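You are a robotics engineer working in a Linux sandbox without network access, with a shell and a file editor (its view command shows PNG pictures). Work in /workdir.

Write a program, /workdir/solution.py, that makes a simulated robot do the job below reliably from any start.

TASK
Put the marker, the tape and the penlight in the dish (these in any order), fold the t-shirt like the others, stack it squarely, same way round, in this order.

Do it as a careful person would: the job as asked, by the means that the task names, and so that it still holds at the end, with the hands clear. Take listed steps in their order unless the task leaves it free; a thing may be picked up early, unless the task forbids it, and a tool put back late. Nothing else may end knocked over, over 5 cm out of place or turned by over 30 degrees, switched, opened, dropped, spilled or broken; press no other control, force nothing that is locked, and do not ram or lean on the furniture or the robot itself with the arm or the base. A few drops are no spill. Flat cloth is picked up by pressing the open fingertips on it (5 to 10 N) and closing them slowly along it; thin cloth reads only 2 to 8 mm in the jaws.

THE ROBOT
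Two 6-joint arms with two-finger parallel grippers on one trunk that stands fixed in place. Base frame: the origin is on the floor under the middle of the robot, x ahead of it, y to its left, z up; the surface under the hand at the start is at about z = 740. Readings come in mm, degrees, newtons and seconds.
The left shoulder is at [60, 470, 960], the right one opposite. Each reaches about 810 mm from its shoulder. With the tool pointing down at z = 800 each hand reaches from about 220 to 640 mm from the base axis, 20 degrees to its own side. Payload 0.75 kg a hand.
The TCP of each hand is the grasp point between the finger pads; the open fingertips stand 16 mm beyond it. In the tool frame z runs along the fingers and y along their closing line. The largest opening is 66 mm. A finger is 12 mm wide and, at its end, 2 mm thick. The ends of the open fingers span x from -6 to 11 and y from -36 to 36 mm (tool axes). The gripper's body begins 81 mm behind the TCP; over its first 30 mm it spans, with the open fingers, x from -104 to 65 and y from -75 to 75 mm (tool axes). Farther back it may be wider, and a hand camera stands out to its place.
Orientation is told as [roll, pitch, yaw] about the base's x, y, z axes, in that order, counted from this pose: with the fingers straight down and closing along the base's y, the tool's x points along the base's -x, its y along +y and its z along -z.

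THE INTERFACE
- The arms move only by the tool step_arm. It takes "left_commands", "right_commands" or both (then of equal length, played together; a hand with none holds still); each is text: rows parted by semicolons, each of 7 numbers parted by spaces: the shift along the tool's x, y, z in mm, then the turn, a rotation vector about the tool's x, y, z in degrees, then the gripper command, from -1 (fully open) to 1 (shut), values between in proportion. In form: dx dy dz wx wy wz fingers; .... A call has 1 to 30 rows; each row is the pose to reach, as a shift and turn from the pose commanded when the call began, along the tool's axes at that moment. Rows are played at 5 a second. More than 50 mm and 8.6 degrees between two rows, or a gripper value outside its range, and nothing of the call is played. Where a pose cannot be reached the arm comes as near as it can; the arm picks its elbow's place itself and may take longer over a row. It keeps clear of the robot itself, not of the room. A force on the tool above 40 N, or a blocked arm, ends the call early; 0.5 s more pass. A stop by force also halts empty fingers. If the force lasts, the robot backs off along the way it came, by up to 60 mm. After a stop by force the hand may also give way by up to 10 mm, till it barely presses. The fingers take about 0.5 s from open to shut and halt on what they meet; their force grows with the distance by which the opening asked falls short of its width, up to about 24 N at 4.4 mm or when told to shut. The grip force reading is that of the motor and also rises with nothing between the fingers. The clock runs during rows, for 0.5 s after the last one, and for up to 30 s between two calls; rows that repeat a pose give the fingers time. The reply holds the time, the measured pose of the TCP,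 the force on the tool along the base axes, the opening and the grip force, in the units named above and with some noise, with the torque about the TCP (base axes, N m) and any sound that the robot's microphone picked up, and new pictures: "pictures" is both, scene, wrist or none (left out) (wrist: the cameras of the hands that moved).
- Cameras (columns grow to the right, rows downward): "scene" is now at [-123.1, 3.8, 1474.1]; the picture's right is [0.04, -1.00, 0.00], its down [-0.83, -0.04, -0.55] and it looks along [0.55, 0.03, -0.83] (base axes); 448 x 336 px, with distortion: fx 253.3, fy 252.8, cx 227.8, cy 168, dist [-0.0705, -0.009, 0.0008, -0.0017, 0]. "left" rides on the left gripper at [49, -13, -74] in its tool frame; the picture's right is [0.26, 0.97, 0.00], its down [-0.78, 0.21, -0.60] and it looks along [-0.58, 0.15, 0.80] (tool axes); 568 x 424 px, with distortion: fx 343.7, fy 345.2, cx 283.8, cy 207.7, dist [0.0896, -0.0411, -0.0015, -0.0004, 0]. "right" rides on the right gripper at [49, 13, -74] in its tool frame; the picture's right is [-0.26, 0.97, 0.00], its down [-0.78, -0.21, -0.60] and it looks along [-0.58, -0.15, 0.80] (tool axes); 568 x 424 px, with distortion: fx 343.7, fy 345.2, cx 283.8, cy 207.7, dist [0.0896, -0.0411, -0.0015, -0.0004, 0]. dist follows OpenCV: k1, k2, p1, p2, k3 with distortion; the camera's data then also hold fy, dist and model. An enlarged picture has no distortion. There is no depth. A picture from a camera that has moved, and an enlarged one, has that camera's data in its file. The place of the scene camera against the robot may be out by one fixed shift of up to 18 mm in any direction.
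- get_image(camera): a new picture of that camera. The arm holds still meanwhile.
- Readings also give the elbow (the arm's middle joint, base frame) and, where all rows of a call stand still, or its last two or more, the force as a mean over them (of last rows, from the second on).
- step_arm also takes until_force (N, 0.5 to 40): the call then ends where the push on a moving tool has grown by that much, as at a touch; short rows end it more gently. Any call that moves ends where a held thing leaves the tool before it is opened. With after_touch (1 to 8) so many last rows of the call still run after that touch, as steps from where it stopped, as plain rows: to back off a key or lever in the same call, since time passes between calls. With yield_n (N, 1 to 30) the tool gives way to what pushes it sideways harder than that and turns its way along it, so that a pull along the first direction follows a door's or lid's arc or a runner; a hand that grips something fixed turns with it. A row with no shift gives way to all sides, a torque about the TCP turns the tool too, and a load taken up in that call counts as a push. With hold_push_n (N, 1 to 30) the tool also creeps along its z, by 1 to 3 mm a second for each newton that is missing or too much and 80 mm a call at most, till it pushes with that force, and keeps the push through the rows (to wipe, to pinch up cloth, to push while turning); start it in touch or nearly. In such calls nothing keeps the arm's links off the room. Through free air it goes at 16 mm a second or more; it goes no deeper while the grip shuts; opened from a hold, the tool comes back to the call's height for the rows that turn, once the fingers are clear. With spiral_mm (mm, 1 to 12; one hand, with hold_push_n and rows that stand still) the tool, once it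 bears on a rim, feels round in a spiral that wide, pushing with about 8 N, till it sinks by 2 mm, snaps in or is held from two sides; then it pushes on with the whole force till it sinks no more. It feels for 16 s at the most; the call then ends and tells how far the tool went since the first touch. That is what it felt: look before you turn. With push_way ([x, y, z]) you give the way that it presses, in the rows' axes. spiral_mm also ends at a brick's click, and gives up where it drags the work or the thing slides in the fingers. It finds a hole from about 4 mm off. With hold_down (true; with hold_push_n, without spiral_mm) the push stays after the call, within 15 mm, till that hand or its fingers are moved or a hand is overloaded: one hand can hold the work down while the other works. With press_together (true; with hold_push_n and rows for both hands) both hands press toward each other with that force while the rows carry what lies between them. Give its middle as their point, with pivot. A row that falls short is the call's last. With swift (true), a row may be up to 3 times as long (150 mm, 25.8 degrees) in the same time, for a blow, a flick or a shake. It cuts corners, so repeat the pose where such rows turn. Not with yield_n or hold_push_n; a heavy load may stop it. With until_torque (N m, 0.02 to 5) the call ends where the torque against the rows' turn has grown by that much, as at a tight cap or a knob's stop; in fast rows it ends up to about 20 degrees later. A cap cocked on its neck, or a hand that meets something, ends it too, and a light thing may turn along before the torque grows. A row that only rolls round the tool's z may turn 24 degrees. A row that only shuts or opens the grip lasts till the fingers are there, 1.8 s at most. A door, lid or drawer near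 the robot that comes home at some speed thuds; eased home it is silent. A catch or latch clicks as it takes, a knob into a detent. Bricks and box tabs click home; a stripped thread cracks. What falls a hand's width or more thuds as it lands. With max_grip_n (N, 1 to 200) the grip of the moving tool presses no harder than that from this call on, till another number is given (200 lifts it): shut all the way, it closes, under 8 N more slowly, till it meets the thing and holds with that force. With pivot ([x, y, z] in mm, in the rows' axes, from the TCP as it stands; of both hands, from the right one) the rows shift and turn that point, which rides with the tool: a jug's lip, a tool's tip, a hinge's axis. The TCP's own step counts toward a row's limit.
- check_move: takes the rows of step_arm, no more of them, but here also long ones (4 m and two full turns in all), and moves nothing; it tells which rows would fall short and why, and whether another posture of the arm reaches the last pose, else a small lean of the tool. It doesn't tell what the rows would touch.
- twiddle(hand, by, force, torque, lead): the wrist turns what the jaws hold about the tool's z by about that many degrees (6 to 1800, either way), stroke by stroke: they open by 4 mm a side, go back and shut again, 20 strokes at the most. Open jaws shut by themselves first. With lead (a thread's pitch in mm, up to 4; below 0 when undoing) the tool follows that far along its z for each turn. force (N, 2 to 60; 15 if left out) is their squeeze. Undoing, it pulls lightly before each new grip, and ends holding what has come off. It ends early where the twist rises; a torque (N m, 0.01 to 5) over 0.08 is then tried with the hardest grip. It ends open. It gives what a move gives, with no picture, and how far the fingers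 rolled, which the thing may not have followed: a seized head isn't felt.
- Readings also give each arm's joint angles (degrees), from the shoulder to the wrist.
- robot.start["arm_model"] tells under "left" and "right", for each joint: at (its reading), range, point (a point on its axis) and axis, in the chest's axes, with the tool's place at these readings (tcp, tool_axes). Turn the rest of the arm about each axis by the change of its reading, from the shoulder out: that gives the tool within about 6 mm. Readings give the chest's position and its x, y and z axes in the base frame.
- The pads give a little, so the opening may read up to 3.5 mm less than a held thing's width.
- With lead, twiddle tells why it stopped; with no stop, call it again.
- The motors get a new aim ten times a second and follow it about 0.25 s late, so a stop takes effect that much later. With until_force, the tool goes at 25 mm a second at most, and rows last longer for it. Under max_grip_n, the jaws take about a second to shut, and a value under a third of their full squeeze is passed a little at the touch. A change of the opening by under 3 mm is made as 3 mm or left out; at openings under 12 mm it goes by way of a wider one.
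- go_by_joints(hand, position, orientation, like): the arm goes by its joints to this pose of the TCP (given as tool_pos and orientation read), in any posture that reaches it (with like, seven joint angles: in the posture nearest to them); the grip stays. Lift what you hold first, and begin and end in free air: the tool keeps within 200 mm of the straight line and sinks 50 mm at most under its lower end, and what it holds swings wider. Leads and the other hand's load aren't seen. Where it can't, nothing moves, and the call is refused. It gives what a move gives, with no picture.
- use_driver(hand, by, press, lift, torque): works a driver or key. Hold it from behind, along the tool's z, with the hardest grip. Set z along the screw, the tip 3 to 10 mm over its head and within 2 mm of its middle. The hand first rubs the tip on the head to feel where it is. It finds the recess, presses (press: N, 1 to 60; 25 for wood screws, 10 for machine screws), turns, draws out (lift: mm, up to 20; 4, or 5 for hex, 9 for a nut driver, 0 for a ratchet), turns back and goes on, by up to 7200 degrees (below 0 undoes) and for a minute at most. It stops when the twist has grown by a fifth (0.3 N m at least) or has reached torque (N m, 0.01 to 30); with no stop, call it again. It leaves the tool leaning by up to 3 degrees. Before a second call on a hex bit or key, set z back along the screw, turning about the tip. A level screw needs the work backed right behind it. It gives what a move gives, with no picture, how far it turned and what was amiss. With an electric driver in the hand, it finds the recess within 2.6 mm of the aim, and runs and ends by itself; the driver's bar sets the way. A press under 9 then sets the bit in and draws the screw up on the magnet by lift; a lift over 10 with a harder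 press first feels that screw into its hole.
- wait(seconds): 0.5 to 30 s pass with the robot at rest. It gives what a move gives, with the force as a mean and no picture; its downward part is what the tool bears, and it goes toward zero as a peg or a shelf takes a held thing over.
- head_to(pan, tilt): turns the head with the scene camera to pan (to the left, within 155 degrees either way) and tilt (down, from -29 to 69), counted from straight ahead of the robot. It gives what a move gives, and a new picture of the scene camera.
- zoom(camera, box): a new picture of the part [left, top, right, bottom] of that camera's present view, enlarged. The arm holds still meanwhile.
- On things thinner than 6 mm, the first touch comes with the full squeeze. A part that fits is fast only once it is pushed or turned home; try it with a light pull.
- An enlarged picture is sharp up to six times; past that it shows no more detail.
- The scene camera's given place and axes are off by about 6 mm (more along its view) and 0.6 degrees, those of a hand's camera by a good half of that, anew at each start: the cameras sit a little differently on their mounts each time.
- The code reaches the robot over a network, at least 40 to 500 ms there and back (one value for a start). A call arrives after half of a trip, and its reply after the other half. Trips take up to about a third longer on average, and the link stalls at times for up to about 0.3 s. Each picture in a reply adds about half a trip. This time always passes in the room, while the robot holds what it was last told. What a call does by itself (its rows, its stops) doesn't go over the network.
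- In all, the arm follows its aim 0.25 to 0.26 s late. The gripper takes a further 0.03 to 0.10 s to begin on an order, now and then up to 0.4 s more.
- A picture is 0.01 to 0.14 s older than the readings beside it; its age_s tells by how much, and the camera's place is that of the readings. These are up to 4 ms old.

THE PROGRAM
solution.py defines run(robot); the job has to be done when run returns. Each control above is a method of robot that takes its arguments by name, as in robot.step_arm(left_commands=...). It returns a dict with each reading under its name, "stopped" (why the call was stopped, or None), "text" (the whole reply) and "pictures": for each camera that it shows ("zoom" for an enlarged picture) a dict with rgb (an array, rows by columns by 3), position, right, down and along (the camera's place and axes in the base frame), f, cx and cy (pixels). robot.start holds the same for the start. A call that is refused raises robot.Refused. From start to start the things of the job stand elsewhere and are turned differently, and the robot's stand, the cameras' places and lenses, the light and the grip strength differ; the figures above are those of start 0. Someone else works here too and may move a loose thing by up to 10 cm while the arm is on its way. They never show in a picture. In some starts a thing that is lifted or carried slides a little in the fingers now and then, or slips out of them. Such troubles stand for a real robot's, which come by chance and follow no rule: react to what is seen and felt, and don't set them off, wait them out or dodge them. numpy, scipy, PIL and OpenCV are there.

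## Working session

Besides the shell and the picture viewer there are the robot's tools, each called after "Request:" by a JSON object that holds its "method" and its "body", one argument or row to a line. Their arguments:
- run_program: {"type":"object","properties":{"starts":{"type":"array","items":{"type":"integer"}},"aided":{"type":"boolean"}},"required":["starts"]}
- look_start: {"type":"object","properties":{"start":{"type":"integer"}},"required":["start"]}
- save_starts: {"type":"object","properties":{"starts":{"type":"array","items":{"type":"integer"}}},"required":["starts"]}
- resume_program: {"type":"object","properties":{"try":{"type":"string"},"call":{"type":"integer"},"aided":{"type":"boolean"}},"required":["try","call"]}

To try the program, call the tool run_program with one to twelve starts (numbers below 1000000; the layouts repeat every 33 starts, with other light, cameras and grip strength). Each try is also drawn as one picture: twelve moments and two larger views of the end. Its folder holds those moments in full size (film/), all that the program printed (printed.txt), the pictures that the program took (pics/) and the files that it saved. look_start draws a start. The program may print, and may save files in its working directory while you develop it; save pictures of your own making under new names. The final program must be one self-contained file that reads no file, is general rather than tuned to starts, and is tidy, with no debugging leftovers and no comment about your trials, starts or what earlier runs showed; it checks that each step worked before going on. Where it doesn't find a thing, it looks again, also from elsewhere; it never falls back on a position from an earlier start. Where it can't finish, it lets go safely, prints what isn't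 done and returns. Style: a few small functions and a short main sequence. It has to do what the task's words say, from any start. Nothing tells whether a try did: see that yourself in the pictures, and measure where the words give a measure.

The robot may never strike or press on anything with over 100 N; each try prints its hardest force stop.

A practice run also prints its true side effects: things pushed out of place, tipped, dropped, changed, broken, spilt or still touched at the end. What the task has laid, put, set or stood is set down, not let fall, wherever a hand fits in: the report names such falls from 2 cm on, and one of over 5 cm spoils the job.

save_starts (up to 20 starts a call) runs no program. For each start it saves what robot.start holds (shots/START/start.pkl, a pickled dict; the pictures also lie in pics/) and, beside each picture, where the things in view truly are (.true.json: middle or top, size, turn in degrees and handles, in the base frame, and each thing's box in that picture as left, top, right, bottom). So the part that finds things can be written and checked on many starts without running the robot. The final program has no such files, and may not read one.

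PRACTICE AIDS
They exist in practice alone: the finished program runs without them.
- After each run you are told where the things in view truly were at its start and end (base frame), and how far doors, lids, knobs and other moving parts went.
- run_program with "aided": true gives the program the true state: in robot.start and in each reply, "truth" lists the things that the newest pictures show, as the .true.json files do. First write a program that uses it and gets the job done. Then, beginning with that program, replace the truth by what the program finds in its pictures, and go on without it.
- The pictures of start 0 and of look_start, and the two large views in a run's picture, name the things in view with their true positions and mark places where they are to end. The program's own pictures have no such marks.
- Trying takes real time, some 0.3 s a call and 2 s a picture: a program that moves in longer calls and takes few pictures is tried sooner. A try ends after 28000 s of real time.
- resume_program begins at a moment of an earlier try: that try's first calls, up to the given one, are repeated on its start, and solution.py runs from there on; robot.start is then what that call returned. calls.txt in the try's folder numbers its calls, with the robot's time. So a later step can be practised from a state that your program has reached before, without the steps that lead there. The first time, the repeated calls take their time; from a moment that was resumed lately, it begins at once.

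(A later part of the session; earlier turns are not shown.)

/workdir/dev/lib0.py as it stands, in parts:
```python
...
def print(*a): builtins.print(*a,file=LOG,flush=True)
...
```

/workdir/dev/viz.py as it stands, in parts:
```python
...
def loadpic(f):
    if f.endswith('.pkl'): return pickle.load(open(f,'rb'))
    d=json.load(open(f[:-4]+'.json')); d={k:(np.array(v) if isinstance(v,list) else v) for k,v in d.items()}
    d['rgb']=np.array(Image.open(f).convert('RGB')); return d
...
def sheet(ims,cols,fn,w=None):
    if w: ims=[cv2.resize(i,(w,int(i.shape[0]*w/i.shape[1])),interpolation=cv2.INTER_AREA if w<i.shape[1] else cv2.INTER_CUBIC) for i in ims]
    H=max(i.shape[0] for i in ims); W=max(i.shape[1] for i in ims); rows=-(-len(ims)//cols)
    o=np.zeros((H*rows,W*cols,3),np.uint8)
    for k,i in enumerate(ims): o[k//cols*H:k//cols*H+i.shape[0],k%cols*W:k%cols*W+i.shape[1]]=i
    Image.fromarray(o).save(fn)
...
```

```bash
cd /workdir/dev; cat src/c_cloth.py src/d_main.py; cat var.py build.sh
```

```text
# ---------------------------------------------------------------- the t-shirt

SHIRT_LENGTH = 700.0
Pile = namedtuple('Pile', 'frame length width top')


def cloth_outline(eyes, centre, radius, z=TABLE + 5):
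    """The outline of the largest piece of cloth around a point."""
    picture = eyes.look(at(centre, TABLE), radius)
    outlines = coloured(picture, 'cloth')
    if not outlines:
        raise Failed('the t-shirt is nowhere to be seen')
    return on_plane(picture, outlines[0], z)


def survey_pile(arms, eyes):
    """Feels for the pile's top and measures its edges. Its frame starts at the top shirt's neck."""
    outline = cloth_outline(eyes, (440, -600), (270, 200), TABLE + 30)
    middle = (outline.min(0) + outline.max(0)) / 2
    picture = eyes.last
    arms.move({'right': [(at(middle, 900), tool(0), SHUT), (at(middle, 830),)]})
    arms.feel({'right': (0, 0, -85)}, 9)
    top = arms.tip('right')[2]
    note('pile top', top)  # dev
    arms.park(['right'])
    upper, lower = (on_plane(picture, coloured(picture, 'cloth')[0], z) for z in (top - 6, (top + TABLE) / 2 + 2))
    flank = upper[(abs(upper[:, 0] - middle[0]) < 110) & (upper[:, 1] < middle[1])]
    yaw = math.degrees(math.atan(np.polyfit(flank[:, 0], flank[:, 1], 1)[0]))
    axes = Frame((0, 0), yaw)
    far, right = axes.measure(lower)[0].min(), np.median(axes.measure(flank)[1])
    near, left = axes.measure(lower)[0].max(), np.percentile(axes.measure(lower)[1], 90)
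    return Pile(Frame(axes(far, (left + right) / 2)[:2], yaw), near - far, left - right, top)


def neck_of(outline, frame):
    """The middle between the two peaks of the neckline, which lie about the frame's middle line."""
    d, w = frame.measure(outline)
    peaks = [outline[np.argmin(np.where((0 < side * w) & (side * w < 130), d, np.inf))] for side in (1, -1)]
    return np.mean(peaks, 0)


def spread_shirt(eyes, centre):
    """The outline and the frame of the t-shirt while both sleeves are out."""
    outline = cloth_outline(eyes, centre, (340, 400))
    cuffs = outline[[np.argmax(outline[:, 1]), np.argmin(outline[:, 1])]]
    rough = Frame(cuffs.mean(0), bearing(cuffs[0] - cuffs[1]) - 90)
    return outline, Frame(neck_of(outline, rough), rough.yaw)


def hem_middle(outline, frame):
    """(d, w) of the hem's middle; the trunk may hide one corner, so d is that of the lower one."""
    d, w = frame.measure(outline)
    corners = [np.argmax(d + w), np.argmax(d - w)]
    return d[corners].max(), w[corners].mean()


def hem_at(outline, frame, w):
    d, across = frame.measure(outline)
    return d[abs(across - w) < 12].max()


def side_at(outline, frame, d, side):
    along, w = frame.measure(outline)
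    return side * (side * w[abs(along - d) < 12]).max()


def press(arms, grips, surface):
    """Sets the open fingertips on the cloth; grips maps hands to (place, axes, opening)."""
    arms.move({hand: [(at(place, surface + 100), axes, opening), (at(place, surface + 40),)]
               for hand, (place, axes, opening) in grips.items()})
    arms.approach({hand: at(place, surface + 28) for hand, (place, _, _) in grips.items()})
    goals = {hand: at(place, surface - 2.5 + lowest(axes, opening)) for hand, (place, axes, opening) in grips.items()}
    arms.approach(goals)
    for _ in range(2):
        light = [hand for hand in grips if arms.tip(hand)[2] - goals[hand][2] < 3]
        note(' press', {h: (np.round(arms.tip(h) - goals[h], 1).tolist(), arms.reply[h + '_force'][2]) for h in grips})  # dev
        if not light:
            break
        for hand in light:
            goals[hand][2] -= 3
        arms.shift(light, (0, 0, -3), (0, 0, -3))


def holds_cloth(arms, hands):
    return all(arms.width(hand) > 0.7 for hand in hands)


def pinch(arms, grips, surface=TABLE):
    """Pinches the cloth up. Returns whether every hand holds it; if not, all let go."""
    press(arms, grips, surface)
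    arms.grip(grips, SHUT)
    if holds_cloth(arms, grips):
        arms.shift(grips, (0, 0, 16), (0, 0, 16))
    note(' pinch', {h: arms.width(h) for h in grips}, 't', arms.reply['t'])  # dev
    if holds_cloth(arms, grips):
        return True
    let_go(arms, grips, np.zeros(2))
    return False


def let_go(arms, hands, away, opening=36):
    arms.grip(hands, opening)
    arms.rise(hands, at(12 * away, 25), at(10 * away, 80))


def persist(what, attempt, *arguments):
    for _ in range(3):
        if attempt(*arguments):
            return
    raise Failed(what + ' failed three times')


def free_hem(arms, eyes):
    """Moves the hem away from the trunk, so that the hands have room to take it by its edge."""
    outline, shirt = spread_shirt(eyes, (520, -30))
    hem, middle = hem_middle(outline, shirt)
    state('init', eyes); note(' shirt', np.round(shirt.neck), round(shirt.yaw, 1), round(hem), round(middle))  # dev
    places = {hand: shirt(hem - 20, middle + side * K['hw']) for hand, side in SIDE.items()}
    ways = {hand: TRUNK_CLEARANCE + 37 - place[0] for hand, place in places.items() if place[0] < TRUNK_CLEARANCE + 20}
    if not ways:
        return
    press(arms, {hand: (places[hand], tool(shirt.yaw, 18, 180), 40) for hand in ways}, TABLE)
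    arms.move({hand: [(arms.aim[hand][0] + (way, 0, 0),)] for hand, way in ways.items()}, step=15, hold=1)
    arms.shift(ways, (0, 0, 70))
    arms.move({hand: [(at((400, 330 * side), 930), tool(-90 * side))] for hand, side in SIDE.items()})


def take_hem(arms, eyes):
    """Takes the hem by its edge with both hands, one finger of each beside it and one on it."""
    outline, shirt = spread_shirt(eyes, (520, -30))
    state('freed', eyes)  # dev
    _, middle = hem_middle(outline, shirt)
    grips = {}
    for hand, side in SIDE.items():
        across = middle + side * K['hw']
        place = shirt(hem_at(outline, shirt, across) - K['W'] / 2 + K['out'], across)
        grips[hand] = place, tool(-90 * side), K['W']
    note(' hem', round(middle), {h: np.round(g[0]) for h, g in grips.items()})  # dev
    return pinch(arms, grips)


def carry_hem(arms, table, spread, stations, step=40):
    """Leads both hands through stations (d, height, lean toward the neck) of the table's frame."""
    ways = {hand: [] for hand in SIDE}
    for d, height, lean in stations:
        for hand, side in SIDE.items():
            tip = table(d, side * spread, TABLE + height)
            ways[hand].append((tip, reaching(hand, tip, tool(table.yaw - 90 * side, lean, table.yaw))))
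    if not (arms.move(ways, step) and holds_cloth(arms, SIDE)):
        raise Failed('the hem slipped from the fingers')


def fold_hem(arms, eyes, table, length):
    """Lifts the hem, draws the shirt smooth until its neck is at the table frame's origin, and lays the hem over."""
    free_hem(arms, eyes)
    persist('taking the hem', take_hem, arms, eyes)
    spread = np.linalg.norm(arms.tip('left') - arms.tip('right')) / 2 + K.get('spread', -2)
    begin = np.mean([table.measure(arms.tip(hand))[0] for hand in SIDE])
    back, height = K['back'], 330
    carry_hem(arms, table, spread, [(begin, 100, 0), (begin + 30, 220, 5), (back, height, 10)])
    if K['taut'] == 'force':  # dev
        arms.feel({hand: at(side * 32 * table.left, 0) for hand, side in SIDE.items()}, K['tf'])
        note(' taut', round(spread), round(np.linalg.norm(arms.tip('left') - arms.tip('right')) / 2), arms.reply['left_force'], arms.reply['right_force'])  # dev
        spread = np.linalg.norm(arms.tip('left') - arms.tip('right')) / 2 - K['relax']
    else:  # dev
        spread += K['taut']  # dev
    carry_hem(arms, table, spread, [(back, height, 10)])
    for _ in range(4):
        neck = neck_of(cloth_outline(eyes, table(-10, 0), (130, 170)), table)
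        short = -table.measure(neck)[0]
        note(' neck', np.round(neck), round(short), back, TRUTH.get('work t-shirt', {}).get('neck'))  # dev
        if short < 7:
            break
        back += short + 4
        carry_hem(arms, table, spread, [(back, height, 10)], 15)
    state('up', eyes, True)  # dev
    land = K['land'] - short
    rise = length - K['land']
    carry_hem(arms, table, spread, [(length + 15, rise + K['apex'], 0), (land + K['run'] + 110, 140, -20), (land + K['run'], 38, K['lean'])])
    carry_hem(arms, table, spread, [(land, 32, K['lean'])], 20)
    arms.approach({hand: table(land, side * spread, TABLE + K['endz']) for hand, side in SIDE.items()})
    state('rawover', eyes, True)  # dev
    let_go(arms, SIDE, table.up)
    arms.park()


def take_cuff(arms, eyes, hand, shirt, d):
    """Pinches a sleeve near its end."""
    outline = cloth_outline(eyes, shirt(d, SIDE[hand] * 200), (200, 210))
    place = shirt(d, side_at(outline, shirt, d, SIDE[hand]) - SIDE[hand] * 24)
    return pinch(arms, {hand: (place, level(hand, place, shirt.yaw), 36)})


def arch(begin, end, height, count=10):
    angles = np.linspace(0, math.pi, count + 1)[1:]
    return [at((begin + end) / 2 + (begin - end) / 2 * math.cos(a),
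               begin[2] + (end[2] - begin[2]) * a / math.pi + height * math.sin(a)) for a in angles]


def fold_left_side(arms, eyes, table, width):
    _, shirt = spread_shirt(eyes, table(150, 0))
    state('half', eyes); note(' shirt', np.round(shirt.neck), round(shirt.yaw, 1))  # dev
    persist('taking the left sleeve', take_cuff, arms, eyes, 'left', shirt, K['cuff_l'])
    d, w = shirt.measure(arms.tip('left'))
    way = arch(shirt(d, w, TABLE + 12), shirt(d, width - w + K['slack'], TABLE + 28), 100)
    if not arms.move({'left': [(tip, reaching('left', tip, tool(shirt.yaw))) for tip in way]}, 35):
        raise Failed('the left sleeve slipped from the fingers')
    let_go(arms, ['left'], -shirt.left)
    arms.park(['left'])
    return shirt


def draw_to_pile(arms, eyes, shirt, pile):
    """Draws the shirt by its right sleeve until its right third lies on the pile."""
    outline = cloth_outline(eyes, shirt(170, -60), (240, 330))
    state('flap', eyes); note(' fold at', [round(side_at(outline, shirt, d, 1)) for d in (60, 190, 320)])  # dev
    persist('taking the right sleeve', take_cuff, arms, eyes, 'right', shirt, K['cuff_r'])
    neck = pile.frame(-K['ahead'], pile.width + K['gap'])[:2]
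    start, way = arms.tip('right')[:2], neck - shirt.neck
    note(' way', np.round(way))  # dev
    over = pile.top + 18
    arms.move({'right': [(at(start + 0.08 * way, over - 8),), (at(start + 0.5 * way, over + 3),), (at(start + 0.85 * way, over),)]}, 25)
    for _ in range(3):
        seen = neck_of(cloth_outline(eyes, neck - 30 * shirt.up + 30 * shirt.left, (110, 130)), Frame(neck, shirt.yaw))
        d, w = Frame(neck, shirt.yaw).measure(seen)
        note(' drawn', np.round(seen), round(d), round(w), TRUTH.get('work t-shirt', {}).get('neck')); keep('rawneck', eyes.last)  # dev
        if w < 5 or not holds_cloth(arms, ['right']):
            break
        arms.shift(['right'], at(-w * shirt.left, 0), step=15)
    let_go(arms, ['right'], -shirt.left)
    arms.move({'right': [(at((350, -640), 960), tool(0))]})
    return Frame(seen, shirt.yaw)


def take_fold(arms, eyes, shirt):
    outline = cloth_outline(eyes, shirt(170, 40), (240, 200))
    state('dragged', eyes); note(' fold at', [round(side_at(outline, shirt, d, 1)) for d in (60, 190, 320)])  # dev
    place = shirt(K['turn_d'], side_at(outline, shirt, K['turn_d'], 1) - K['tw'] / 2 + 10)
    return pinch(arms, {'right': (place, reaching('right', place, tool(shirt.yaw, 20, shirt.yaw - 90)), K['tw'])})


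def turn_onto_pile(arms, eyes, shirt, pile):
    """Turns the shirt over its right fold onto the pile, like a page."""
    persist('taking the folded side', take_fold, arms, eyes, shirt)
    begin = arms.tip('right')
    end = pile.frame(pile.frame.measure(begin)[0] - K.get('skew', 0), K['endw'] - pile.width / 2, pile.top + K['endh'])
    way = arch(at(begin, TABLE + 20), end, K['arc'])
    leans = np.linspace(20, -20, len(way) + 1)[1:]
    if not arms.move({'right': [(tip, tool(shirt.yaw, lean, shirt.yaw - 90)) for tip, lean in zip(way, leans)]}, K.get('turn_step', 35)):
        raise Failed('the folded side slipped from the fingers')
    arms.approach({'right': end})
    let_go(arms, ['right'], -shirt.left, 50)


def pile_state(name, arms, eyes, pile):  # dev
    arms.move({'right': [(at(arms.aim['right'][0], 900),)]})  # dev
    for k, (yaw, y) in enumerate(((90, -190), (-90, -10)) if name in ('end', 'pile0') else ((90, -190),)):  # dev
        for j, d in enumerate((160, 210)):  # dev
            arms.move({'right': [(pile.frame(d, y, 1010), tool(yaw, 40, yaw + 180), OPEN)]}, hold=1)  # dev
            keep('w%s%d%d' % (name, k, j), arms.robot.get_image(camera='right')['pictures']['right'])  # dev
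    arms.move({'right': [(at((330, -800), 1000), tool(0))]})  # dev
    eyes.look(pile.frame(180, 0, 790), (230, 200)); state(name, eyes)  # dev


def square_corners(arms, eyes, pile):
    for turn in range(2):
        done = 0
        for d, sign in ((pile.length + 4, 1), (25, -1)):
            goal = pile.frame(d, -pile.width / 2)[:2]
            corner = min((np.array(c[:2]) for c in TRUTH['work t-shirt']['corners']), key=lambda c: np.linalg.norm(c - goal))
            way = goal - corner
            note(' corner', sign, corner, np.round(way))
            if np.linalg.norm(way) < 20 or np.linalg.norm(way) > 110:
                continue
            done += 1
            place = corner + K['inset'] * (pile.frame.left + sign * pile.frame.up)
            axes = tool(pile.frame.yaw + sign * K['fyaw'])
            arms.move({'right': [(at(place, pile.top + 110), axes, K['fw']), (at(place, pile.top + 55),)]})
            arms.approach({'right': at(place, pile.top + 35)})
            arms.feel({'right': (0, 0, -36)}, K['ff'])
            z = arms.tip('right')[2]
            arms.move({'right': [(arms.tip('right') - (0, 0, 3),)]})
            arms.grip(['right'], SHUT)
            note(' felt', round(z - pile.top), arms.width('right'), arms.reply['right_force'])
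            arms.shift(['right'], (0, 0, 18), at(way * 1.0, 18), at(way * 1.15, 12), step=12)
            let_go(arms, ['right'], way / np.linalg.norm(way), K['fw'])
        if not done:
            break
        pile_state('end%d' % (turn + 2), arms, eyes, pile)  # dev


def run(robot):
    K.update(variant(robot))  # dev
    arms, eyes = Arms(robot), Eyes(robot)
    try:
        eyes.calibrate(arms)
        arms.park()
        pile = survey_pile(arms, eyes)
        note('pile', np.round(pile.frame.neck), round(pile.frame.yaw, 1), np.round(pile[1:]))  # dev
        pile_state('pile0', arms, eyes, pile); arms.park()  # dev
        table = Frame(pile.frame(-K['ahead'] - K['more'], pile.width / 2 + 381)[:2], pile.frame.yaw)
        relay = relay_spot(eyes.look((380, 0, TABLE), 200))
        things = {name: find(arms, eyes, name) for name in ('dish', *SLOTS)}
        home = things.pop('dish')
        dish = slide_dish(arms, eyes, home, max(home.centre[1], table(0, 462)[1]))
        for name, thing in things.items():
            dish = put_in_dish(arms, eyes, name, thing, dish, relay)
        arms.park()
        note('items done', arms.reply['t'])  # dev
        if not K.get('items_only'):  # dev
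            fold_hem(arms, eyes, table, pile.length)
            shirt = fold_left_side(arms, eyes, table, pile.width)
            shirt = draw_to_pile(arms, eyes, shirt, pile)
            turn_onto_pile(arms, eyes, shirt, pile)
            pile_state('end', arms, eyes, pile)  # dev
            square_corners(arms, eyes, pile)
        dish = slide_dish(arms, eyes, find(arms, eyes, 'dish', dish.centre), home.centre[1])
        arms.park()
        eyes.look(at(dish.centre, TABLE), 130); keep('rawdish', eyes.last); note('done', arms.reply['t'])  # dev
    except Failed as failure:
        print('Not done:', failure)
        note('FAILED', failure)  # dev
VAR={0:dict(), 1:dict(taut=10,tw=40,fyaw=45), 5:dict(tf=5,arc=80,fyaw=-45), 8:dict(hw=175,W=38,out=6,tw=40,arc=55,inset=35),
 9:dict(hw=195,cuff_r=165,arc=65,fyaw=90), 10:dict(W=52,taut=0,cuff_r=190,fw=46), 11:dict(hw=175,taut=16,arc=95,inset=55),
 2:dict(tw=36,endh=30,fyaw=45,inset=35), 3:dict(apex=0,run=20,tw=62,fyaw=-45,fw=46), 12:dict(apex=0,run=20,tf=12,turn_d=170,ff=12), 7:dict(hw=200,turn_d=190,arc=75,endh=30,fyaw=90,inset=35), 20:dict(W=38,out=6,tw=40,cuff_l=190,slack=40,arc=75)}
#!/bin/bash
cd /workdir/dev
cat src/dev_head.py ids.py var.py src/a_base.py src/b_items.py src/c_cloth.py src/d_main.py > ../solution.py
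python3 -c "import ast;ast.parse(open('../solution.py').read())" && (python3 -m pyflakes ../solution.py 2>/dev/null; echo built)
```

```bash
cd /workdir/dev; cat src/b_items.py; cat p2.py seq.py mock.py; ls ../runs | tail -30; ls ../runs/015_start5
```

```text
# ---------------------------------------------------------------- the dish and the small things

def find(arms, eyes, name, near=None):
    """Finds a thing; if it doesn't show, looks again with the hands out of the way, then elsewhere."""
    thing = spot_thing(eyes.look(at(near, TABLE), 170), name) if near is not None else None
    if not thing:
        arms.park()
        thing = eyes.search(name, near)
    if not thing:
        arms.move({hand: [(at((420, 620 * side), 1180),)] for hand, side in SIDE.items()})
        thing = eyes.search(name, near)
    if not thing:
        raise Failed('the %s is nowhere to be seen' % name)
    return thing


def dish_axes(dish):
    """The bearing of the dish's length, and unit vectors along it and to its left."""
    yaw = nearest_turn(dish.yaw, 0)
    return yaw, heading(yaw), heading(yaw + 90)


def slide_dish(arms, eyes, dish, goal_y):
    """Slides the dish sideways with the open fingertips against its left wall."""
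    for _ in range(3):
        yaw, _, across = dish_axes(dish)
        way = goal_y - dish.centre[1]
        if abs(way) < 18:
            return dish
        contact, slack = (56, -25) if way > 0 else (80, 25)
        start = dish.centre + (contact + slack) * across
        end = dish.centre + contact * across + (0, way)
        axes = level('left', at(start, TABLE), yaw + 90)
        arms.move({'left': [(at(start, 850), axes, OPEN)]})
        seen = spot_thing(eyes.look(at(dish.centre, TABLE), 170), 'dish')
        if seen and np.linalg.norm(seen.centre - dish.centre) > 15:
            dish = seen
            continue
        arms.move({'left': [(at(start, 790),)]})
        arms.approach({'left': at(start, TABLE + 14)})
        if arms.tip('left')[2] < TABLE + 24:
            arms.shift(['left'], at(end - start, 0), at(end - start + slack / 2 * across, 0), step=20)
        arms.shift(['left'], (0, 0, 130))
        dish = find(arms, eyes, 'dish', dish.centre + (0, way))
        note('dish', np.round(dish.centre), round(dish.yaw), goal_y, TRUTH.get('dish', {}).get('centre'))  # dev
    if abs(goal_y - dish.centre[1]) > 30:
        raise Failed('the dish could not be slid')
    return dish


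def holds(arms, hand, name):
    return abs(arms.width(hand) - SIZES[name][1]) < 8


def pick(arms, eyes, hand, name, thing, base):
    """Takes a thing from above, after a last look at it. Returns whether the hand holds it."""
    _, width, height = SIZES[name]
    for _ in range(3):
        yaw = nearest_turn(thing.yaw, 0, 90) if name == 'tape' else thing.yaw
        axes = level(hand, at(thing.centre, base), yaw)
        opening = min(width + 20, OPEN)
        arms.move({hand: [(at(thing.centre, base + 125), axes, opening), (at(thing.centre, base + 105),)]})
        seen = spot_thing(eyes.look(at(thing.centre, base), 150), name, base)
        note('pick', hand, name, np.round(thing.centre), round(thing.yaw), seen and (np.round(seen.centre), round(seen.yaw)), {k: TRUTH.get(name, {}).get(k) for k in ('centre', 'yaw')}); keep('pick_' + name, eyes.last)  # dev
        if not seen:
            return False
        turned = nearest_turn(seen.yaw - thing.yaw, 0, 90 if name == 'tape' else 180)
        moved, thing = np.linalg.norm(seen.centre - thing.centre), seen
        if moved < 15 and abs(turned) < 8:
            break
    arms.move({hand: [(at(thing.centre, base + height + 14),)]})
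    arms.approach({hand: at(thing.centre, base + height + 8)})
    goal = at(thing.centre, base + 2 + lowest(axes, opening))
    arms.approach({hand: goal})
    note(' down', np.round(arms.tip(hand) - goal, 1))  # dev
    if arms.tip(hand)[2] > goal[2] + 8:
        arms.shift([hand], (0, 0, 100))
        return False
    arms.grip([hand], SHUT)
    lifted = holds(arms, hand, name) and arms.shift([hand], (0, 0, 55), step=30) and holds(arms, hand, name)
    note(' lifted', lifted, arms.width(hand))  # dev
    if not lifted:
        arms.grip([hand], opening)
        arms.shift([hand], (0, 0, 90))
    return lifted


def set_down(arms, hand, name, place, base):
    """Carries the held thing low over the table and sets it down. Returns whether it got there."""
    axes = level(hand, at(place.centre, base), place.yaw)
    carried = arms.move({hand: [(at(place.centre, TABLE + 56), axes), (at(place.centre, base + 42),)]}, step=35)
    carried = carried and holds(arms, hand, name)
    if carried:
        arms.approach({hand: at(place.centre, base + 36)})
        goal = at(place.centre, base + 1 + lowest(axes, SIZES[name][1]))
        arms.approach({hand: goal})
        note(' set', np.round(place.centre), round(place.yaw), np.round(arms.tip(hand) - goal, 1), arms.width(hand))  # dev
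    arms.grip([hand], min(SIZES[name][1] + 11, OPEN))
    arms.shift([hand], (0, 0, 35), step=18)
    arms.shift([hand], (0, 0, 85))
    return carried


def in_dish(picture, name, dish):
    """Whether a good part of the thing shows within the dish's walls, and none of it outside."""
    _, along, across = dish_axes(dish)
    length, width, height = SIZES[name]
    for outline in coloured(picture, name):
        points = on_plane(picture, outline, TABLE + 4 + 0.8 * height)
        extent = abs((points - dish.centre) @ np.c_[along, across]).max(0)
        if cv2.contourArea(cv2.convexHull(points)) > 0.3 * length * width and all(extent < np.array(SIZES['dish'][:2]) / 2 + 4):
            return True
    return False


def put_in_dish(arms, eyes, name, thing, dish, relay):
    """Only the left hand reaches the dish: the right one passes things by way of the relay spot."""
    base = TABLE
    for _ in range(7):
        hand = 'left' if thing.centre[1] > -115 else 'right'
        near = thing.centre
        if pick(arms, eyes, hand, name, thing, base):
            if hand == 'left':
                dish = spot_thing(eyes.look(at(dish.centre, TABLE), 190), 'dish', tolerance=0.4) or dish
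                yaw, along, across = dish_axes(dish)
                a, b, turn = SLOTS[name]
                place = Thing(dish.centre + a * along + b * across, yaw + turn)
            else:
                place = Thing(relay.centre, relay.yaw + (90 if name == 'tape' else 0))
            base = TABLE + 4
            set_down(arms, hand, name, place, base)
            near = arms.tip(hand)[:2]
        if hand == 'right':
            arms.move({hand: [(at((380, -420), 960), tool(0))]})
        dish = find(arms, eyes, 'dish', dish.centre)
        if in_dish(eyes.look(at(dish.centre, TABLE), 130), name, dish):
            keep('in_' + name, eyes.last)  # dev
            return dish
        thing = find(arms, eyes, name, near)
    raise Failed('the %s could not be put in the dish' % name)


def relay_spot(picture):
    """The smoothest place that both hands reach, and the bearing of the cloth's folds there."""
    x, y = np.meshgrid(np.arange(200, 560, 2.0), np.arange(-180, 180, 2.0), indexing='ij')
    pixels = project(picture, np.dstack([x, y, np.full_like(x, TABLE + 5)])).astype(np.float32)
    grey = cv2.remap(cv2.cvtColor(picture['rgb'], cv2.COLOR_RGB2GRAY), pixels, None, cv2.INTER_LINEAR)
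    dx, dy = np.gradient(cv2.GaussianBlur(np.log(grey + 5.0), (0, 0), 1.5))
    roughness = cv2.GaussianBlur(np.hypot(dx, dy), (0, 0), 9)
    shared = (x > 285) & (np.hypot(x - 60, abs(y) + 470) < ARM_LENGTH + 10)
    best = np.unravel_index(np.argmin(np.where(shared, roughness, np.inf)), x.shape)
    around = np.hypot(x - x[best] - 30, y - y[best]) < 70
    across = bearing((np.sum((dx * dx - dy * dy)[around]), np.sum(2 * (dx * dy)[around]))) / 2
    return Thing(np.array([x[best] - 5, y[best]]), across + 90)
from viz import *
from scipy import ndimage
def top_view(p,cx,cy,z=790):
    x,y=np.meshgrid(np.arange(cx+260,cx-260,-2.),np.arange(cy+220,cy-220,-2.),indexing='ij')
    px=np.nan_to_num(project(p,np.dstack([x,y,x*0+z])),nan=-9).astype(np.float32)
    return cv2.remap(cv2.GaussianBlur(p['rgb'].astype(np.float32),(0,0),1),px,None,cv2.INTER_LINEAR),x,y
def seg(rgb):
    grey=(rgb[...,0]+1)/(rgb[...,2]+1)
    blue=(grey<0.8)&(rgb[...,2]>rgb[...,1]*1.12)
    lab,n=ndimage.label(blue); stack=ndimage.binary_fill_holes(lab==np.argmax(np.bincount(lab[lab>0])))
    depth=ndimage.distance_transform_edt(stack)
    core=depth>0.6*depth.max()
    ref=np.median(grey[blue&(depth>12)])
    bare=np.zeros_like(stack)
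    for t in (0,.012,.024,.036):
        lab,n=ndimage.label(stack&(grey<ref-t))
        for k in np.unique(lab[(depth<3.5)&(lab>0)]):
            part=lab==k
            if np.median(grey[part])<ref-.022 and not (part&core).any(): bare|=part
    shirt=cv2.morphologyEx((stack&~bare).astype(np.uint8),cv2.MORPH_OPEN,cv2.getStructuringElement(cv2.MORPH_ELLIPSE,(9,9)))>0
    return stack,shirt,ref
if __name__=='__main__':
    run=sys.argv[1]; ims=[]
    for s in sys.argv[2].split(','):
        for n in sys.argv[3].split(','):
            for f in glob.glob(f'../runs/{run}_start{s}/*_{n}.pkl'):
                p=loadpic(f); nm=n[1:-2] if run=='015' else n[1:]
                g=sorted(glob.glob(f'../runs/{run}_start{s}/*_{nm}.pkl')); T=loadpic(g[0])['TRUTH']; c=T['pile'][0]
                rgb,x,y=top_view(p,c[0],c[1]); stack,shirt,ref=seg(rgb); im=np.clip(rgb*1.3,0,255).astype(np.uint8)
                for m,col in ((stack,(255,255,0)),(shirt,(255,0,0))): cv2.drawContours(im,cv2.findContours(m.astype(np.uint8),0,1)[0],-1,col,1)
                for q in T['work t-shirt']['corners']: cv2.circle(im,(int((c[1]+220-q[1])/2),int((c[0]+260-q[0])/2)),3,(0,255,0),-1)
                cv2.rectangle(im,(110-71,130-93),(110+71,130+93),(255,255,255),1)
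                cv2.putText(im,f'{s} {n} {ref:.2f}',(2,12),0,.45,(255,255,0),1); ims.append(im)
    sheet(ims,6,'out/b.png',240)
from viz import *
import os
def tile(f,w,xr=(150,780),yr=(-450,350),z=745):
    p=loadpic(f); n=os.path.basename(f)[:-4]; s=f.split('/')[-2].split('start')[-1]
    raw=any(k in n for k in ('grip','edge','hang','hung','turned','fwd','up','raw'))
    if 'end' in n or 'pile' in n: im=ortho([p],z=795,xr=(100,730),yr=(-900,-100),res=800/w)
    elif raw or p['right'][0]<-0.3: im=cv2.resize(p['rgb'],(w,int(w*p['rgb'].shape[0]/p['rgb'].shape[1])),interpolation=cv2.INTER_AREA if w<p['rgb'].shape[1] else cv2.INTER_CUBIC)
    else: im=ortho([p],z=z,xr=xr,yr=yr,res=(yr[1]-yr[0])/w)
    return label(im[:,:w],s+' '+n)
if __name__=='__main__':
    run,starts,names=sys.argv[1],sys.argv[2].split(','),sys.argv[3].split(','); cols=int(sys.argv[4]) if len(sys.argv)>4 else 4
    ims=[]
    for s in starts:
        for n in names:
            for f in sorted(glob.glob(f'../runs/{run}_*{s}/[0-9]*_{n}.pkl')):
                if f.split('/')[-2].endswith('start'+s) or s=='': ims.append(tile(f,1440//cols))
    sheet(ims,cols,'out/b.png')
import os,sys,pickle,numpy as np
os.makedirs('/tmp/mock',exist_ok=True); os.chdir('/tmp/mock')
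src=open('/workdir/solution.py').read(); G={}; exec(src,G)
from scipy.spatial.transform import Rotation as Rot
import inspect
R11='/workdir/runs/011_start0/'; D=pickle.load(open('/workdir/runs/012_start6/data.pkl','rb'))
class M:
    Refused=Exception
    def __init__(s,sid):
        s.start=pickle.load(open(f'/workdir/shots/{sid}/start.pkl','rb')); s.s=dict(s.start,stopped=None,text=''); s.n=0
    def get_image(s,camera): return {'pictures':{camera:D['scene']}}
    def head_to(s,**k): return {'pictures':{'scene':D['scene']}}
    def step_arm(s,until_force=None,**k):
        s.s=dict(s.s); s.n+=1
        for key,t in k.items():
            h=key[:-9]; rows=np.array([[float(x) for x in r.split()] for r in t.split(';')]); assert len(rows)<=30
            a=np.vstack([np.zeros(7),rows]); assert np.linalg.norm(np.diff(a[:,:3],axis=0),axis=1).max()<=50,rows
            r=Rot.from_rotvec(a[:,3:6],degrees=True); assert np.degrees((r[:-1].inv()*r[1:]).magnitude()).max()<8.6
            R=Rot.from_euler('xyz',s.s[h+'_orientation'],degrees=True).as_matrix()@G['DOWN']
            p=np.array(s.s[h+'_tool_pos'])+R@rows[-1,:3]
            if until_force and len(k)==1: p[2]=793
            s.s[h+'_tool_pos']=p.tolist(); s.s[h+'_orientation']=Rot.from_matrix(R@r[-1].as_matrix()@G['DOWN']).as_euler('xyz',degrees=True).tolist(); s.s[h+'_width']=max(3,(1-rows[-1,6])*33)
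            s.s['t']+=len(rows)/5/len(k)+.3
        return s.s
    def zoom(s,camera,box):
        st=[f.function for f in inspect.stack()]; assert box[2]>box[0] and box[3]>box[1],box
        for f,p in (('survey_pile',D['R']),('free_hem',D['M']),('take_hem',D['M']),('fold_hem','02_up2'),('fold_left_side','04_half'),('draw_to_pile','05_flap'),('turn_onto_pile','07_dragged'),('pile_state','08_end'),('square_corners','08_end')):
            if f in st: return {'pictures':{'zoom':pickle.load(open(R11+p+'.pkl','rb')) if isinstance(p,str) else p}}
        return {'pictures':{'zoom':D['M']}}
G['Eyes'].calibrate=lambda *a:None
G['find']=lambda a,e,n,near=None:G['Thing'](np.array([300.,400]),0); G['slide_dish']=lambda a,e,d,y:d; G['put_in_dish']=lambda a,e,n,t,d,r:d; G['pick']=lambda *a:False
G['TRUTH']['work t-shirt']={'corners':[[526, -438, 793], [191, -448, 797], [193, -677, 777], [507, -723, 799]]}
for sid in map(int,sys.argv[1:]):
    m=M(sid); G['run'](m); print(sid,m.n,m.s['t'])
013_start10
013_start12
013_start2
013_start20
013_start6
013_start7
014_start0
014_start1
014_start10
014_start11
014_start12
014_start2
014_start20
014_start3
014_start5
014_start7
014_start8
014_start9
015_start0
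015_start1
015_start10
015_start11
015_start12
015_start2
015_start20
015_start3
015_start5
015_start7
015_start8
015_start9
00_wpile000.pkl
01_wpile001.pkl
02_wpile010.pkl
03_wpile011.pkl
04_pile0.pkl
05_pick_tape.pkl
06_pick_tape.pkl
07_in_tape.pkl
08_pick_penlight.pkl
09_in_penlight.pkl
10_pick_marker.pkl
11_pick_marker.pkl
12_in_marker.pkl
13_init.pkl
14_freed.pkl
15_up.pkl
16_rawover.pkl
17_half.pkl
18_flap.pkl
19_rawneck.pkl
20_rawneck.pkl
21_dragged.pkl
22_wend00.pkl
23_wend01.pkl
24_wend10.pkl
25_wend11.pkl
26_end.pkl
27_wend200.pkl
28_wend201.pkl
29_end2.pkl
30_wend300.pkl
31_wend301.pkl
32_end3.pkl
33_rawdish.pkl
calls.txt
film
film.png
log.txt
pics
printed.txt
solution.py
```

View /workdir/start0/pics/000_scene.png

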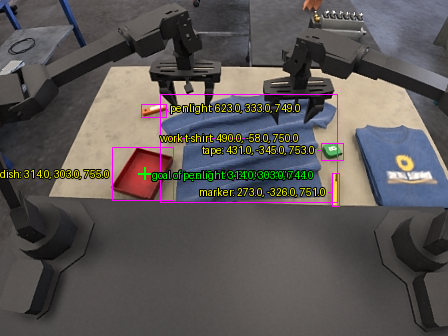

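```bash
cd /workdir/dev; cat viz.py | head -60; python3 seq.py 015 5,7,9,11 half,flap,dragged,end,end3 5
```

```text
import pickle,json,sys,glob,numpy as np,cv2
from PIL import Image
def loadpic(f):
    if f.endswith('.pkl'): return pickle.load(open(f,'rb'))
    d=json.load(open(f[:-4]+'.json')); d={k:(np.array(v) if isinstance(v,list) else v) for k,v in d.items()}
    d['rgb']=np.array(Image.open(f).convert('RGB')); return d
def project(p,P):
    d=np.asarray(P,float)-p['position']; z=d@p['along']; z=np.where(z>1,z,np.nan)
    x=d@p['right']/z; y=d@p['down']/z
    if 'dist' in p:
        k1,k2,p1,p2,k3=p['dist']; r=x*x+y*y; r=np.where(r<2,r,np.nan); f=1+k1*r+k2*r*r+k3*r**3
        x,y=x*f+2*p1*x*y+p2*(r+2*x*x),y*f+p1*(r+2*y*y)+2*p2*x*y
    return np.stack([p['cx']+p['f']*x,p['cy']+p.get('fy',p['f'])*y],-1)
def ortho(pics,z=742,xr=(100,1050),yr=(-850,750),res=1.25,grid=True):
    xs=np.arange(xr[1],xr[0],-res); ys=np.arange(yr[1],yr[0],-res)
    X,Y=np.meshgrid(xs,ys,indexing='ij'); out=np.zeros(X.shape+(3,),np.uint8)
    for p in pics:
        uv=np.nan_to_num(project(p,np.stack([X,Y,X*0+z],-1)),nan=-9).astype(np.float32)-0.0
        h,w=p['rgb'].shape[:2]; ok=(uv[...,0]>=0)&(uv[...,0]<w-1)&(uv[...,1]>=0)&(uv[...,1]<h-1)
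        out[ok]=cv2.remap(p['rgb'],uv[...,0],uv[...,1],cv2.INTER_CUBIC)[ok]
    if grid:
        g=out.copy()
        for x in range(int(np.ceil(xr[0]/100))*100,xr[1],100):
            r=int((xr[1]-x)/res); cv2.line(g,(0,r),(g.shape[1],r),(255,255,255),1); cv2.putText(out,str(x),(2,r-2),0,.4,(255,255,0),1); cv2.putText(g,str(x),(2,r-2),0,.4,(255,255,0),1)
        for y in range(int(np.ceil(yr[0]/100))*100,yr[1],100):
            c=int((yr[1]-y)/res); cv2.line(g,(c,0),(c,g.shape[0]),(255,255,255),1); cv2.putText(out,str(y),(c+2,12),0,.4,(255,255,0),1); cv2.putText(g,str(y),(c+2,12),0,.4,(255,255,0),1)
        out=cv2.addWeighted(out,.75,g,.25,0)
    return out
def sheet(ims,cols,fn,w=None):
    if w: ims=[cv2.resize(i,(w,int(i.shape[0]*w/i.shape[1])),interpolation=cv2.INTER_AREA if w<i.shape[1] else cv2.INTER_CUBIC) for i in ims]
    H=max(i.shape[0] for i in ims); W=max(i.shape[1] for i in ims); rows=-(-len(ims)//cols)
    o=np.zeros((H*rows,W*cols,3),np.uint8)
    for k,i in enumerate(ims): o[k//cols*H:k//cols*H+i.shape[0],k%cols*W:k%cols*W+i.shape[1]]=i
    Image.fromarray(o).save(fn)
def label(im,t):
    im=im.copy(); cv2.putText(im,t,(30,34),0,.6,(0,0,0),4); cv2.putText(im,t,(30,34),0,.6,(255,255,0),1); return im
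```

View /workdir/dev/out/b.png

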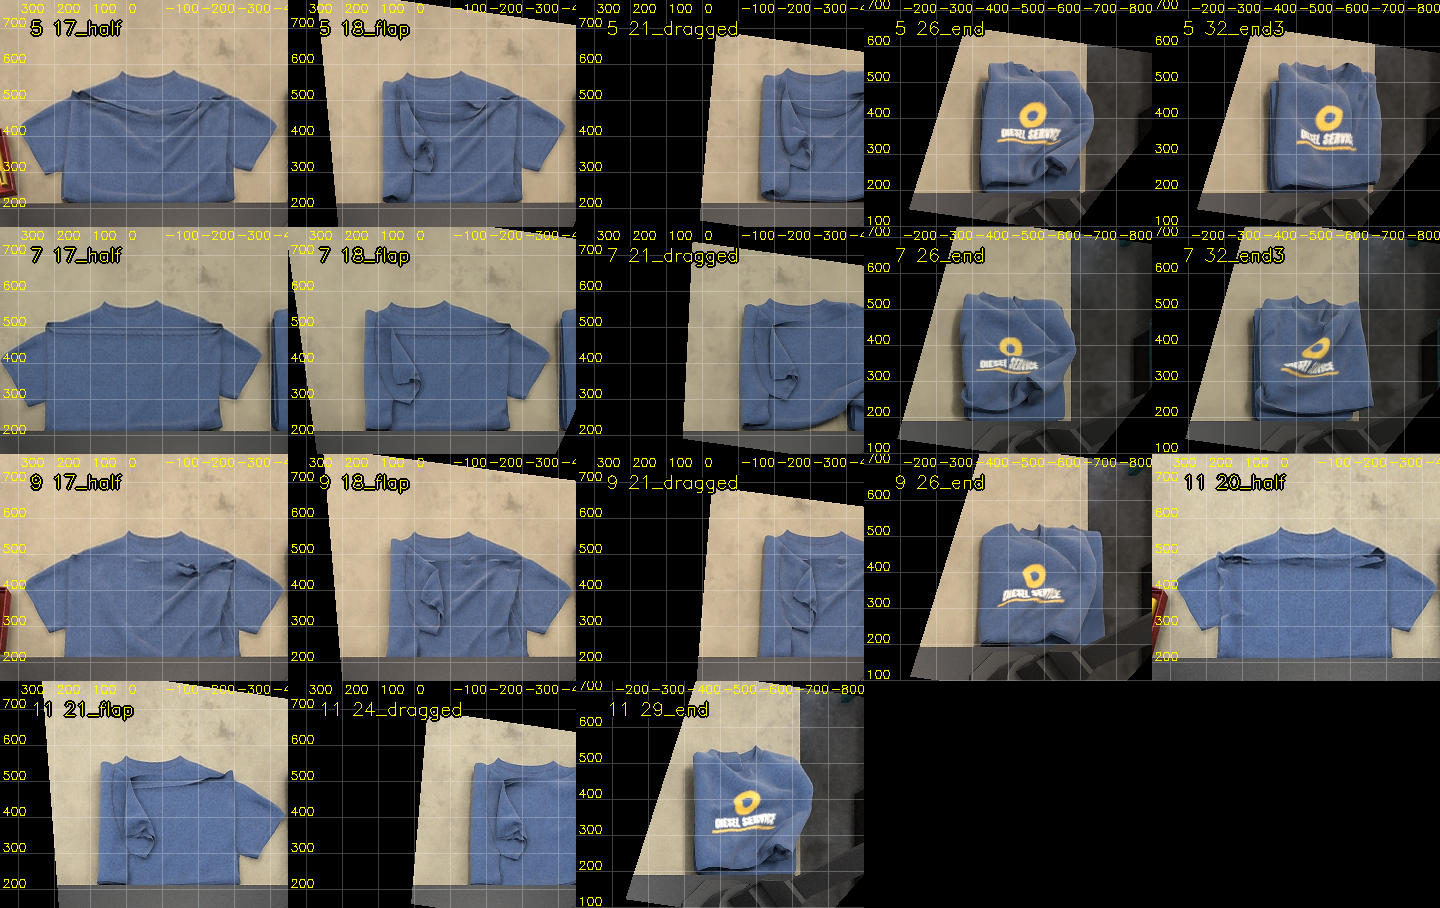

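```bash
cd /workdir/dev; python3 -c "
from viz import *
ims=[loadpic(glob.glob(f'../runs/015_start{s}/*_{n}.pkl')[0])['rgb'] for s in (5,11) for n in ('wend10','wend11')]
sheet(ims,2,'out/b.png')
p=loadpic(glob.glob('../runs/015_start5/*_end3.pkl')[0]); print(p['TRUTH']['work t-shirt']); print(p['rgb'].shape,p['f'])
p=loadpic(glob.glob('../runs/015_start5/*_wend10.pkl')[0]); print({k:v for k,v in p.items() if k not in ('rgb','TRUTH')})
"; cat ../runs/015_start5/log.txt | cut -c1-260 | tail -42
```

```text
{'name': 'work t-shirt', 'centre': [373.0, -590.0, 792.0], 'corners': [[557.0, -459.0, 789.0], [210.0, -459.0, 793.0], [220.0, -729.0, 790.0], [536.0, -707.0, 780.0]], 'top_z': 821.0, 'own_corners': [[500.0, -553.0, 781.0], [497.0, -667.0, 788.0], [402.0, -555.0, 793.0], [410.0, -599.0, 780.0]], 'lies_open': 0.28, 'neck': [551.0, -579.0, 793.0]}
(333, 448, 3) 689.4
{'position': array([ 406.3, -652.2, 1095. ]), 'right': array([ 0.62  ,  0.7688, -0.1567]), 'down': array([ 0.7738, -0.6322, -0.0402]), 'along': array([-0.1301, -0.0964, -0.9868]), 'f': 343.7, 'cx': 283.8, 'cy': 207.7, 'fy': 345.2, 'dist': array([ 0.0896, -0.0411, -0.0015, -0.0004,  0.    ]), 'model': 'radial', 'age_s': 0.054}
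[ 861]  neck [584. -59.] 4 471.24819141310877 [569.0, -60.0, 742.0]
[ 864] up {'own': [[109, -279, 1083], [96, 142, 1074], [445, 282, 747], [448, -403, 745]], 'nec': [567.0, -60.0, 742.0], 'top': 1090.0, 'cor': [[437, 292, 745], [102, 153, 1073], [109, -279, 1083], [439, -412, 743]]} [[382, -586, 769, -89.0], [400, -593, 749, 
[ 980] rawover {'own': [[489, -284, 780], [480, 142, 779], [445, 284, 746], [448, -403, 745]], 'nec': [568.0, -60.0, 742.0], 'top': 786.0, 'cor': [[436, 293, 744], [224, 182, 752], [226, -303, 749], [439, -412, 743]]} [[382, -586, 769, -89.0], [400, -593, 749,
[1031] half {'own': [[501, -286, 761], [510, 145, 770], [445, 283, 746], [448, -403, 745]], 'nec': [568.0, -60.0, 742.0], 'top': 776.0, 'cor': [[436, 293, 744], [224, 182, 751], [226, -303, 749], [439, -412, 743]]} [[382, -586, 769, -89.0], [400, -593, 749, -9
[1031]  shirt [575. -57.] 0.4
[1049]  press {'left': ([1.0, -1.2, 4.4], 14.3)}
[1088]  pinch {'left': 2.6} t 200.0
[1189] flap {'own': [[501, -286, 762], [510, 77, 757], [351, 23, 766], [448, -403, 745]], 'nec': [566.0, -56.0, 742.0], 'top': 788.0, 'cor': [[546, 87, 748], [217, 87, 764], [226, -301, 750], [439, -412, 743]]} [[382, -586, 769, -89.0], [400, -593, 749, -91.0]
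[1189]  fold at [141, 142, 146]
[1205]  press {'right': ([1.7, 0.8, 3.9], 15.3)}
[1353]  pinch {'right': 2.4} t 223.0
[1353]  way [  -2. -257.]
[1436]  drawn [ 586. -268.] -14 45 [572.0, -271.0, 742.0]
[1487]  drawn [ 587. -312.] -15 1 [573.0, -314.0, 742.0]
[1536] dragged {'own': [[500, -532, 801], [525, -177, 758], [364, -225, 766], [410, -599, 781]], 'nec': [574.0, -314.0, 742.0], 'top': 820.0, 'cor': [[230, -159, 765], [235, -505, 790], [405, -632, 784], [561, -169, 749]]} [[382, -586, 769, -89.0], [400, -593,
[1536]  fold at [143, 150, 150]
[1577]  press {'right': ([-0.7, -1.1, 0.2], 3.5)}
[1604]  press {'right': ([-0.6, -0.9, 3.0], 7.5)}
[1724]  pinch {'right': 7.7} t 241.0
[2028] STOP 258.1 None 24 ['right hand out of reach, approached as far as the arm can: row 13 (row 13: joint 5 at its end (1 is at the shoulder); short by 4.0 mm and 4.0 degrees)'] {'right': (array([ 382., -672., 1010.]), array([-2.,  0., -8.]))}
[2029] STOP 258.9 None 11 ['right hand out of reach, approached as far as the arm can: row 1 (row 1: joint 5 at its end (1 is at the shoulder); short by 5.0 mm and 6.0 degrees)'] {'right': (array([ 384., -664., 1010.]), array([-4., -6., -9.]))}
[2030] STOP 259.6 None 10 ['right hand out of reach, approached as far as the arm can: row 1 (row 1: joint 5 at its end (1 is at the shoulder); short by 3.0 mm and 4.0 degrees)'] {'right': (array([ 386., -656., 1010.]), array([ -6., -10., -12.]))}
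[2032] STOP 260.4 None 11 ['right hand out of reach, approached as far as the arm can: row 1 (row 1: joint 5 at its end (1 is at the shoulder); short by 5.0 mm and 4.0 degrees)'] {'right': (array([ 383., -660., 1002.]), array([-2., -3., -5.]))}
[2034] STOP 261.2 None 10 ['right hand out of reach, approached as far as the arm can: row 1 (row 1: joint 5 at its end (1 is at the shoulder); short by 4.0 mm and 4.0 degrees)'] {'right': (array([ 386., -655., 1006.]), array([ -4.,  -5., -11.]))}
[2035] STOP 261.9 None 10 ['right hand out of reach, approached as far as the arm can: row 1 (row 1: joint 5 at its end (1 is at the shoulder); short by 8.0 mm and 6.0 degrees)'] {'right': (array([ 385., -654., 1003.]), array([-4., -4., -8.]))}
[2037] STOP 262.7 None 9 ['right hand out of reach, approached as far as the arm can: row 1 (row 1: joint 5 at its end (1 is at the shoulder); short by 8.0 mm and 6.0 degrees)'] {'right': (array([ 389., -649., 1010.]), array([ -8.,  -8., -16.]))}
[2038] STOP 263.5 None 10 ['right hand out of reach, approached as far as the arm can: row 1 (row 1: joint 5 at its end (1 is at the shoulder); short by 5.0 mm and 3.0 degrees)'] {'right': (array([ 384., -651.,  999.]), array([-3., -2., -3.]))}
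[2051] end {'own': [[500, -553, 781], [500, -652, 794], [402, -555, 795], [410, -598, 780]], 'nec': [518.0, -539.0, 785.0], 'top': 836.0, 'cor': [[219, -443, 788], [234, -648, 810], [538, -682, 787], [568, -458, 781]]} [[382, -586, 769, -89.0], [400, -593, 749
[2051]  corner 1 [ 234. -648.] [-30. -72.]
[2139] STOP 274.7 stopped in row 7 (right hand): the force on the tool changed by as much as was asked; the commanded pose now lies on the row's line, as far along as the tool got 8 [] {'right': (array([ 282., -595.,  769.]), array([  1., -10.,  19.]))}
[2214]  felt 12 7.2 [-5.7, -0.3, 8.0]
[2399]  corner -1 [ 538. -682.] [ -0. -43.]
[2438] STOP 289.2 stopped in row 8 (right hand): the force on the tool changed by as much as was asked; the commanded pose now lies on the row's line, as far along as the tool got 8 [] {'right': (array([ 493., -636.,  772.]), array([ 3., -2., 11.]))}
[2582]  felt 6 3.6 [0.2, -0.7, 4.4]
[2675] end2 {'own': [[500, -553, 781], [497, -667, 788], [402, -555, 795], [410, -599, 780]], 'nec': [553.0, -576.0, 788.0], 'top': 823.0, 'cor': [[568, -464, 790], [212, -456, 791], [221, -708, 795], [535, -707, 780]]} [[382, -586, 769, -89.0], [400, -593, 74
[2675]  corner 1 [ 221. -708.] [-17. -12.]
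[2719] STOP 313.6 stopped in row 8 (right hand): the force on the tool changed by as much as was asked; the commanded pose now lies on the row's line, as far along as the tool got 8 [] {'right': (array([ 263., -664.,  771.]), array([ 5., -1., 13.]))}
[2797]  felt 8 3.6 [-0.6, 0.2, 7.5]
[2949]  corner -1 [ 535. -707.] [  3. -18.]
[2969] end3 {'own': [[500, -553, 781], [497, -667, 788], [402, -555, 793], [410, -599, 780]], 'nec': [551.0, -579.0, 793.0], 'top': 821.0, 'cor': [[557, -459, 789], [210, -459, 793], [220, -729, 790], [536, -707, 780]]} [[382, -586, 769, -89.0], [400, -593, 74
[2987] dish [318. 277.] 13 269.42645263671875 [319.0, 280.0, 755.0]
[2994] done 341.0
```

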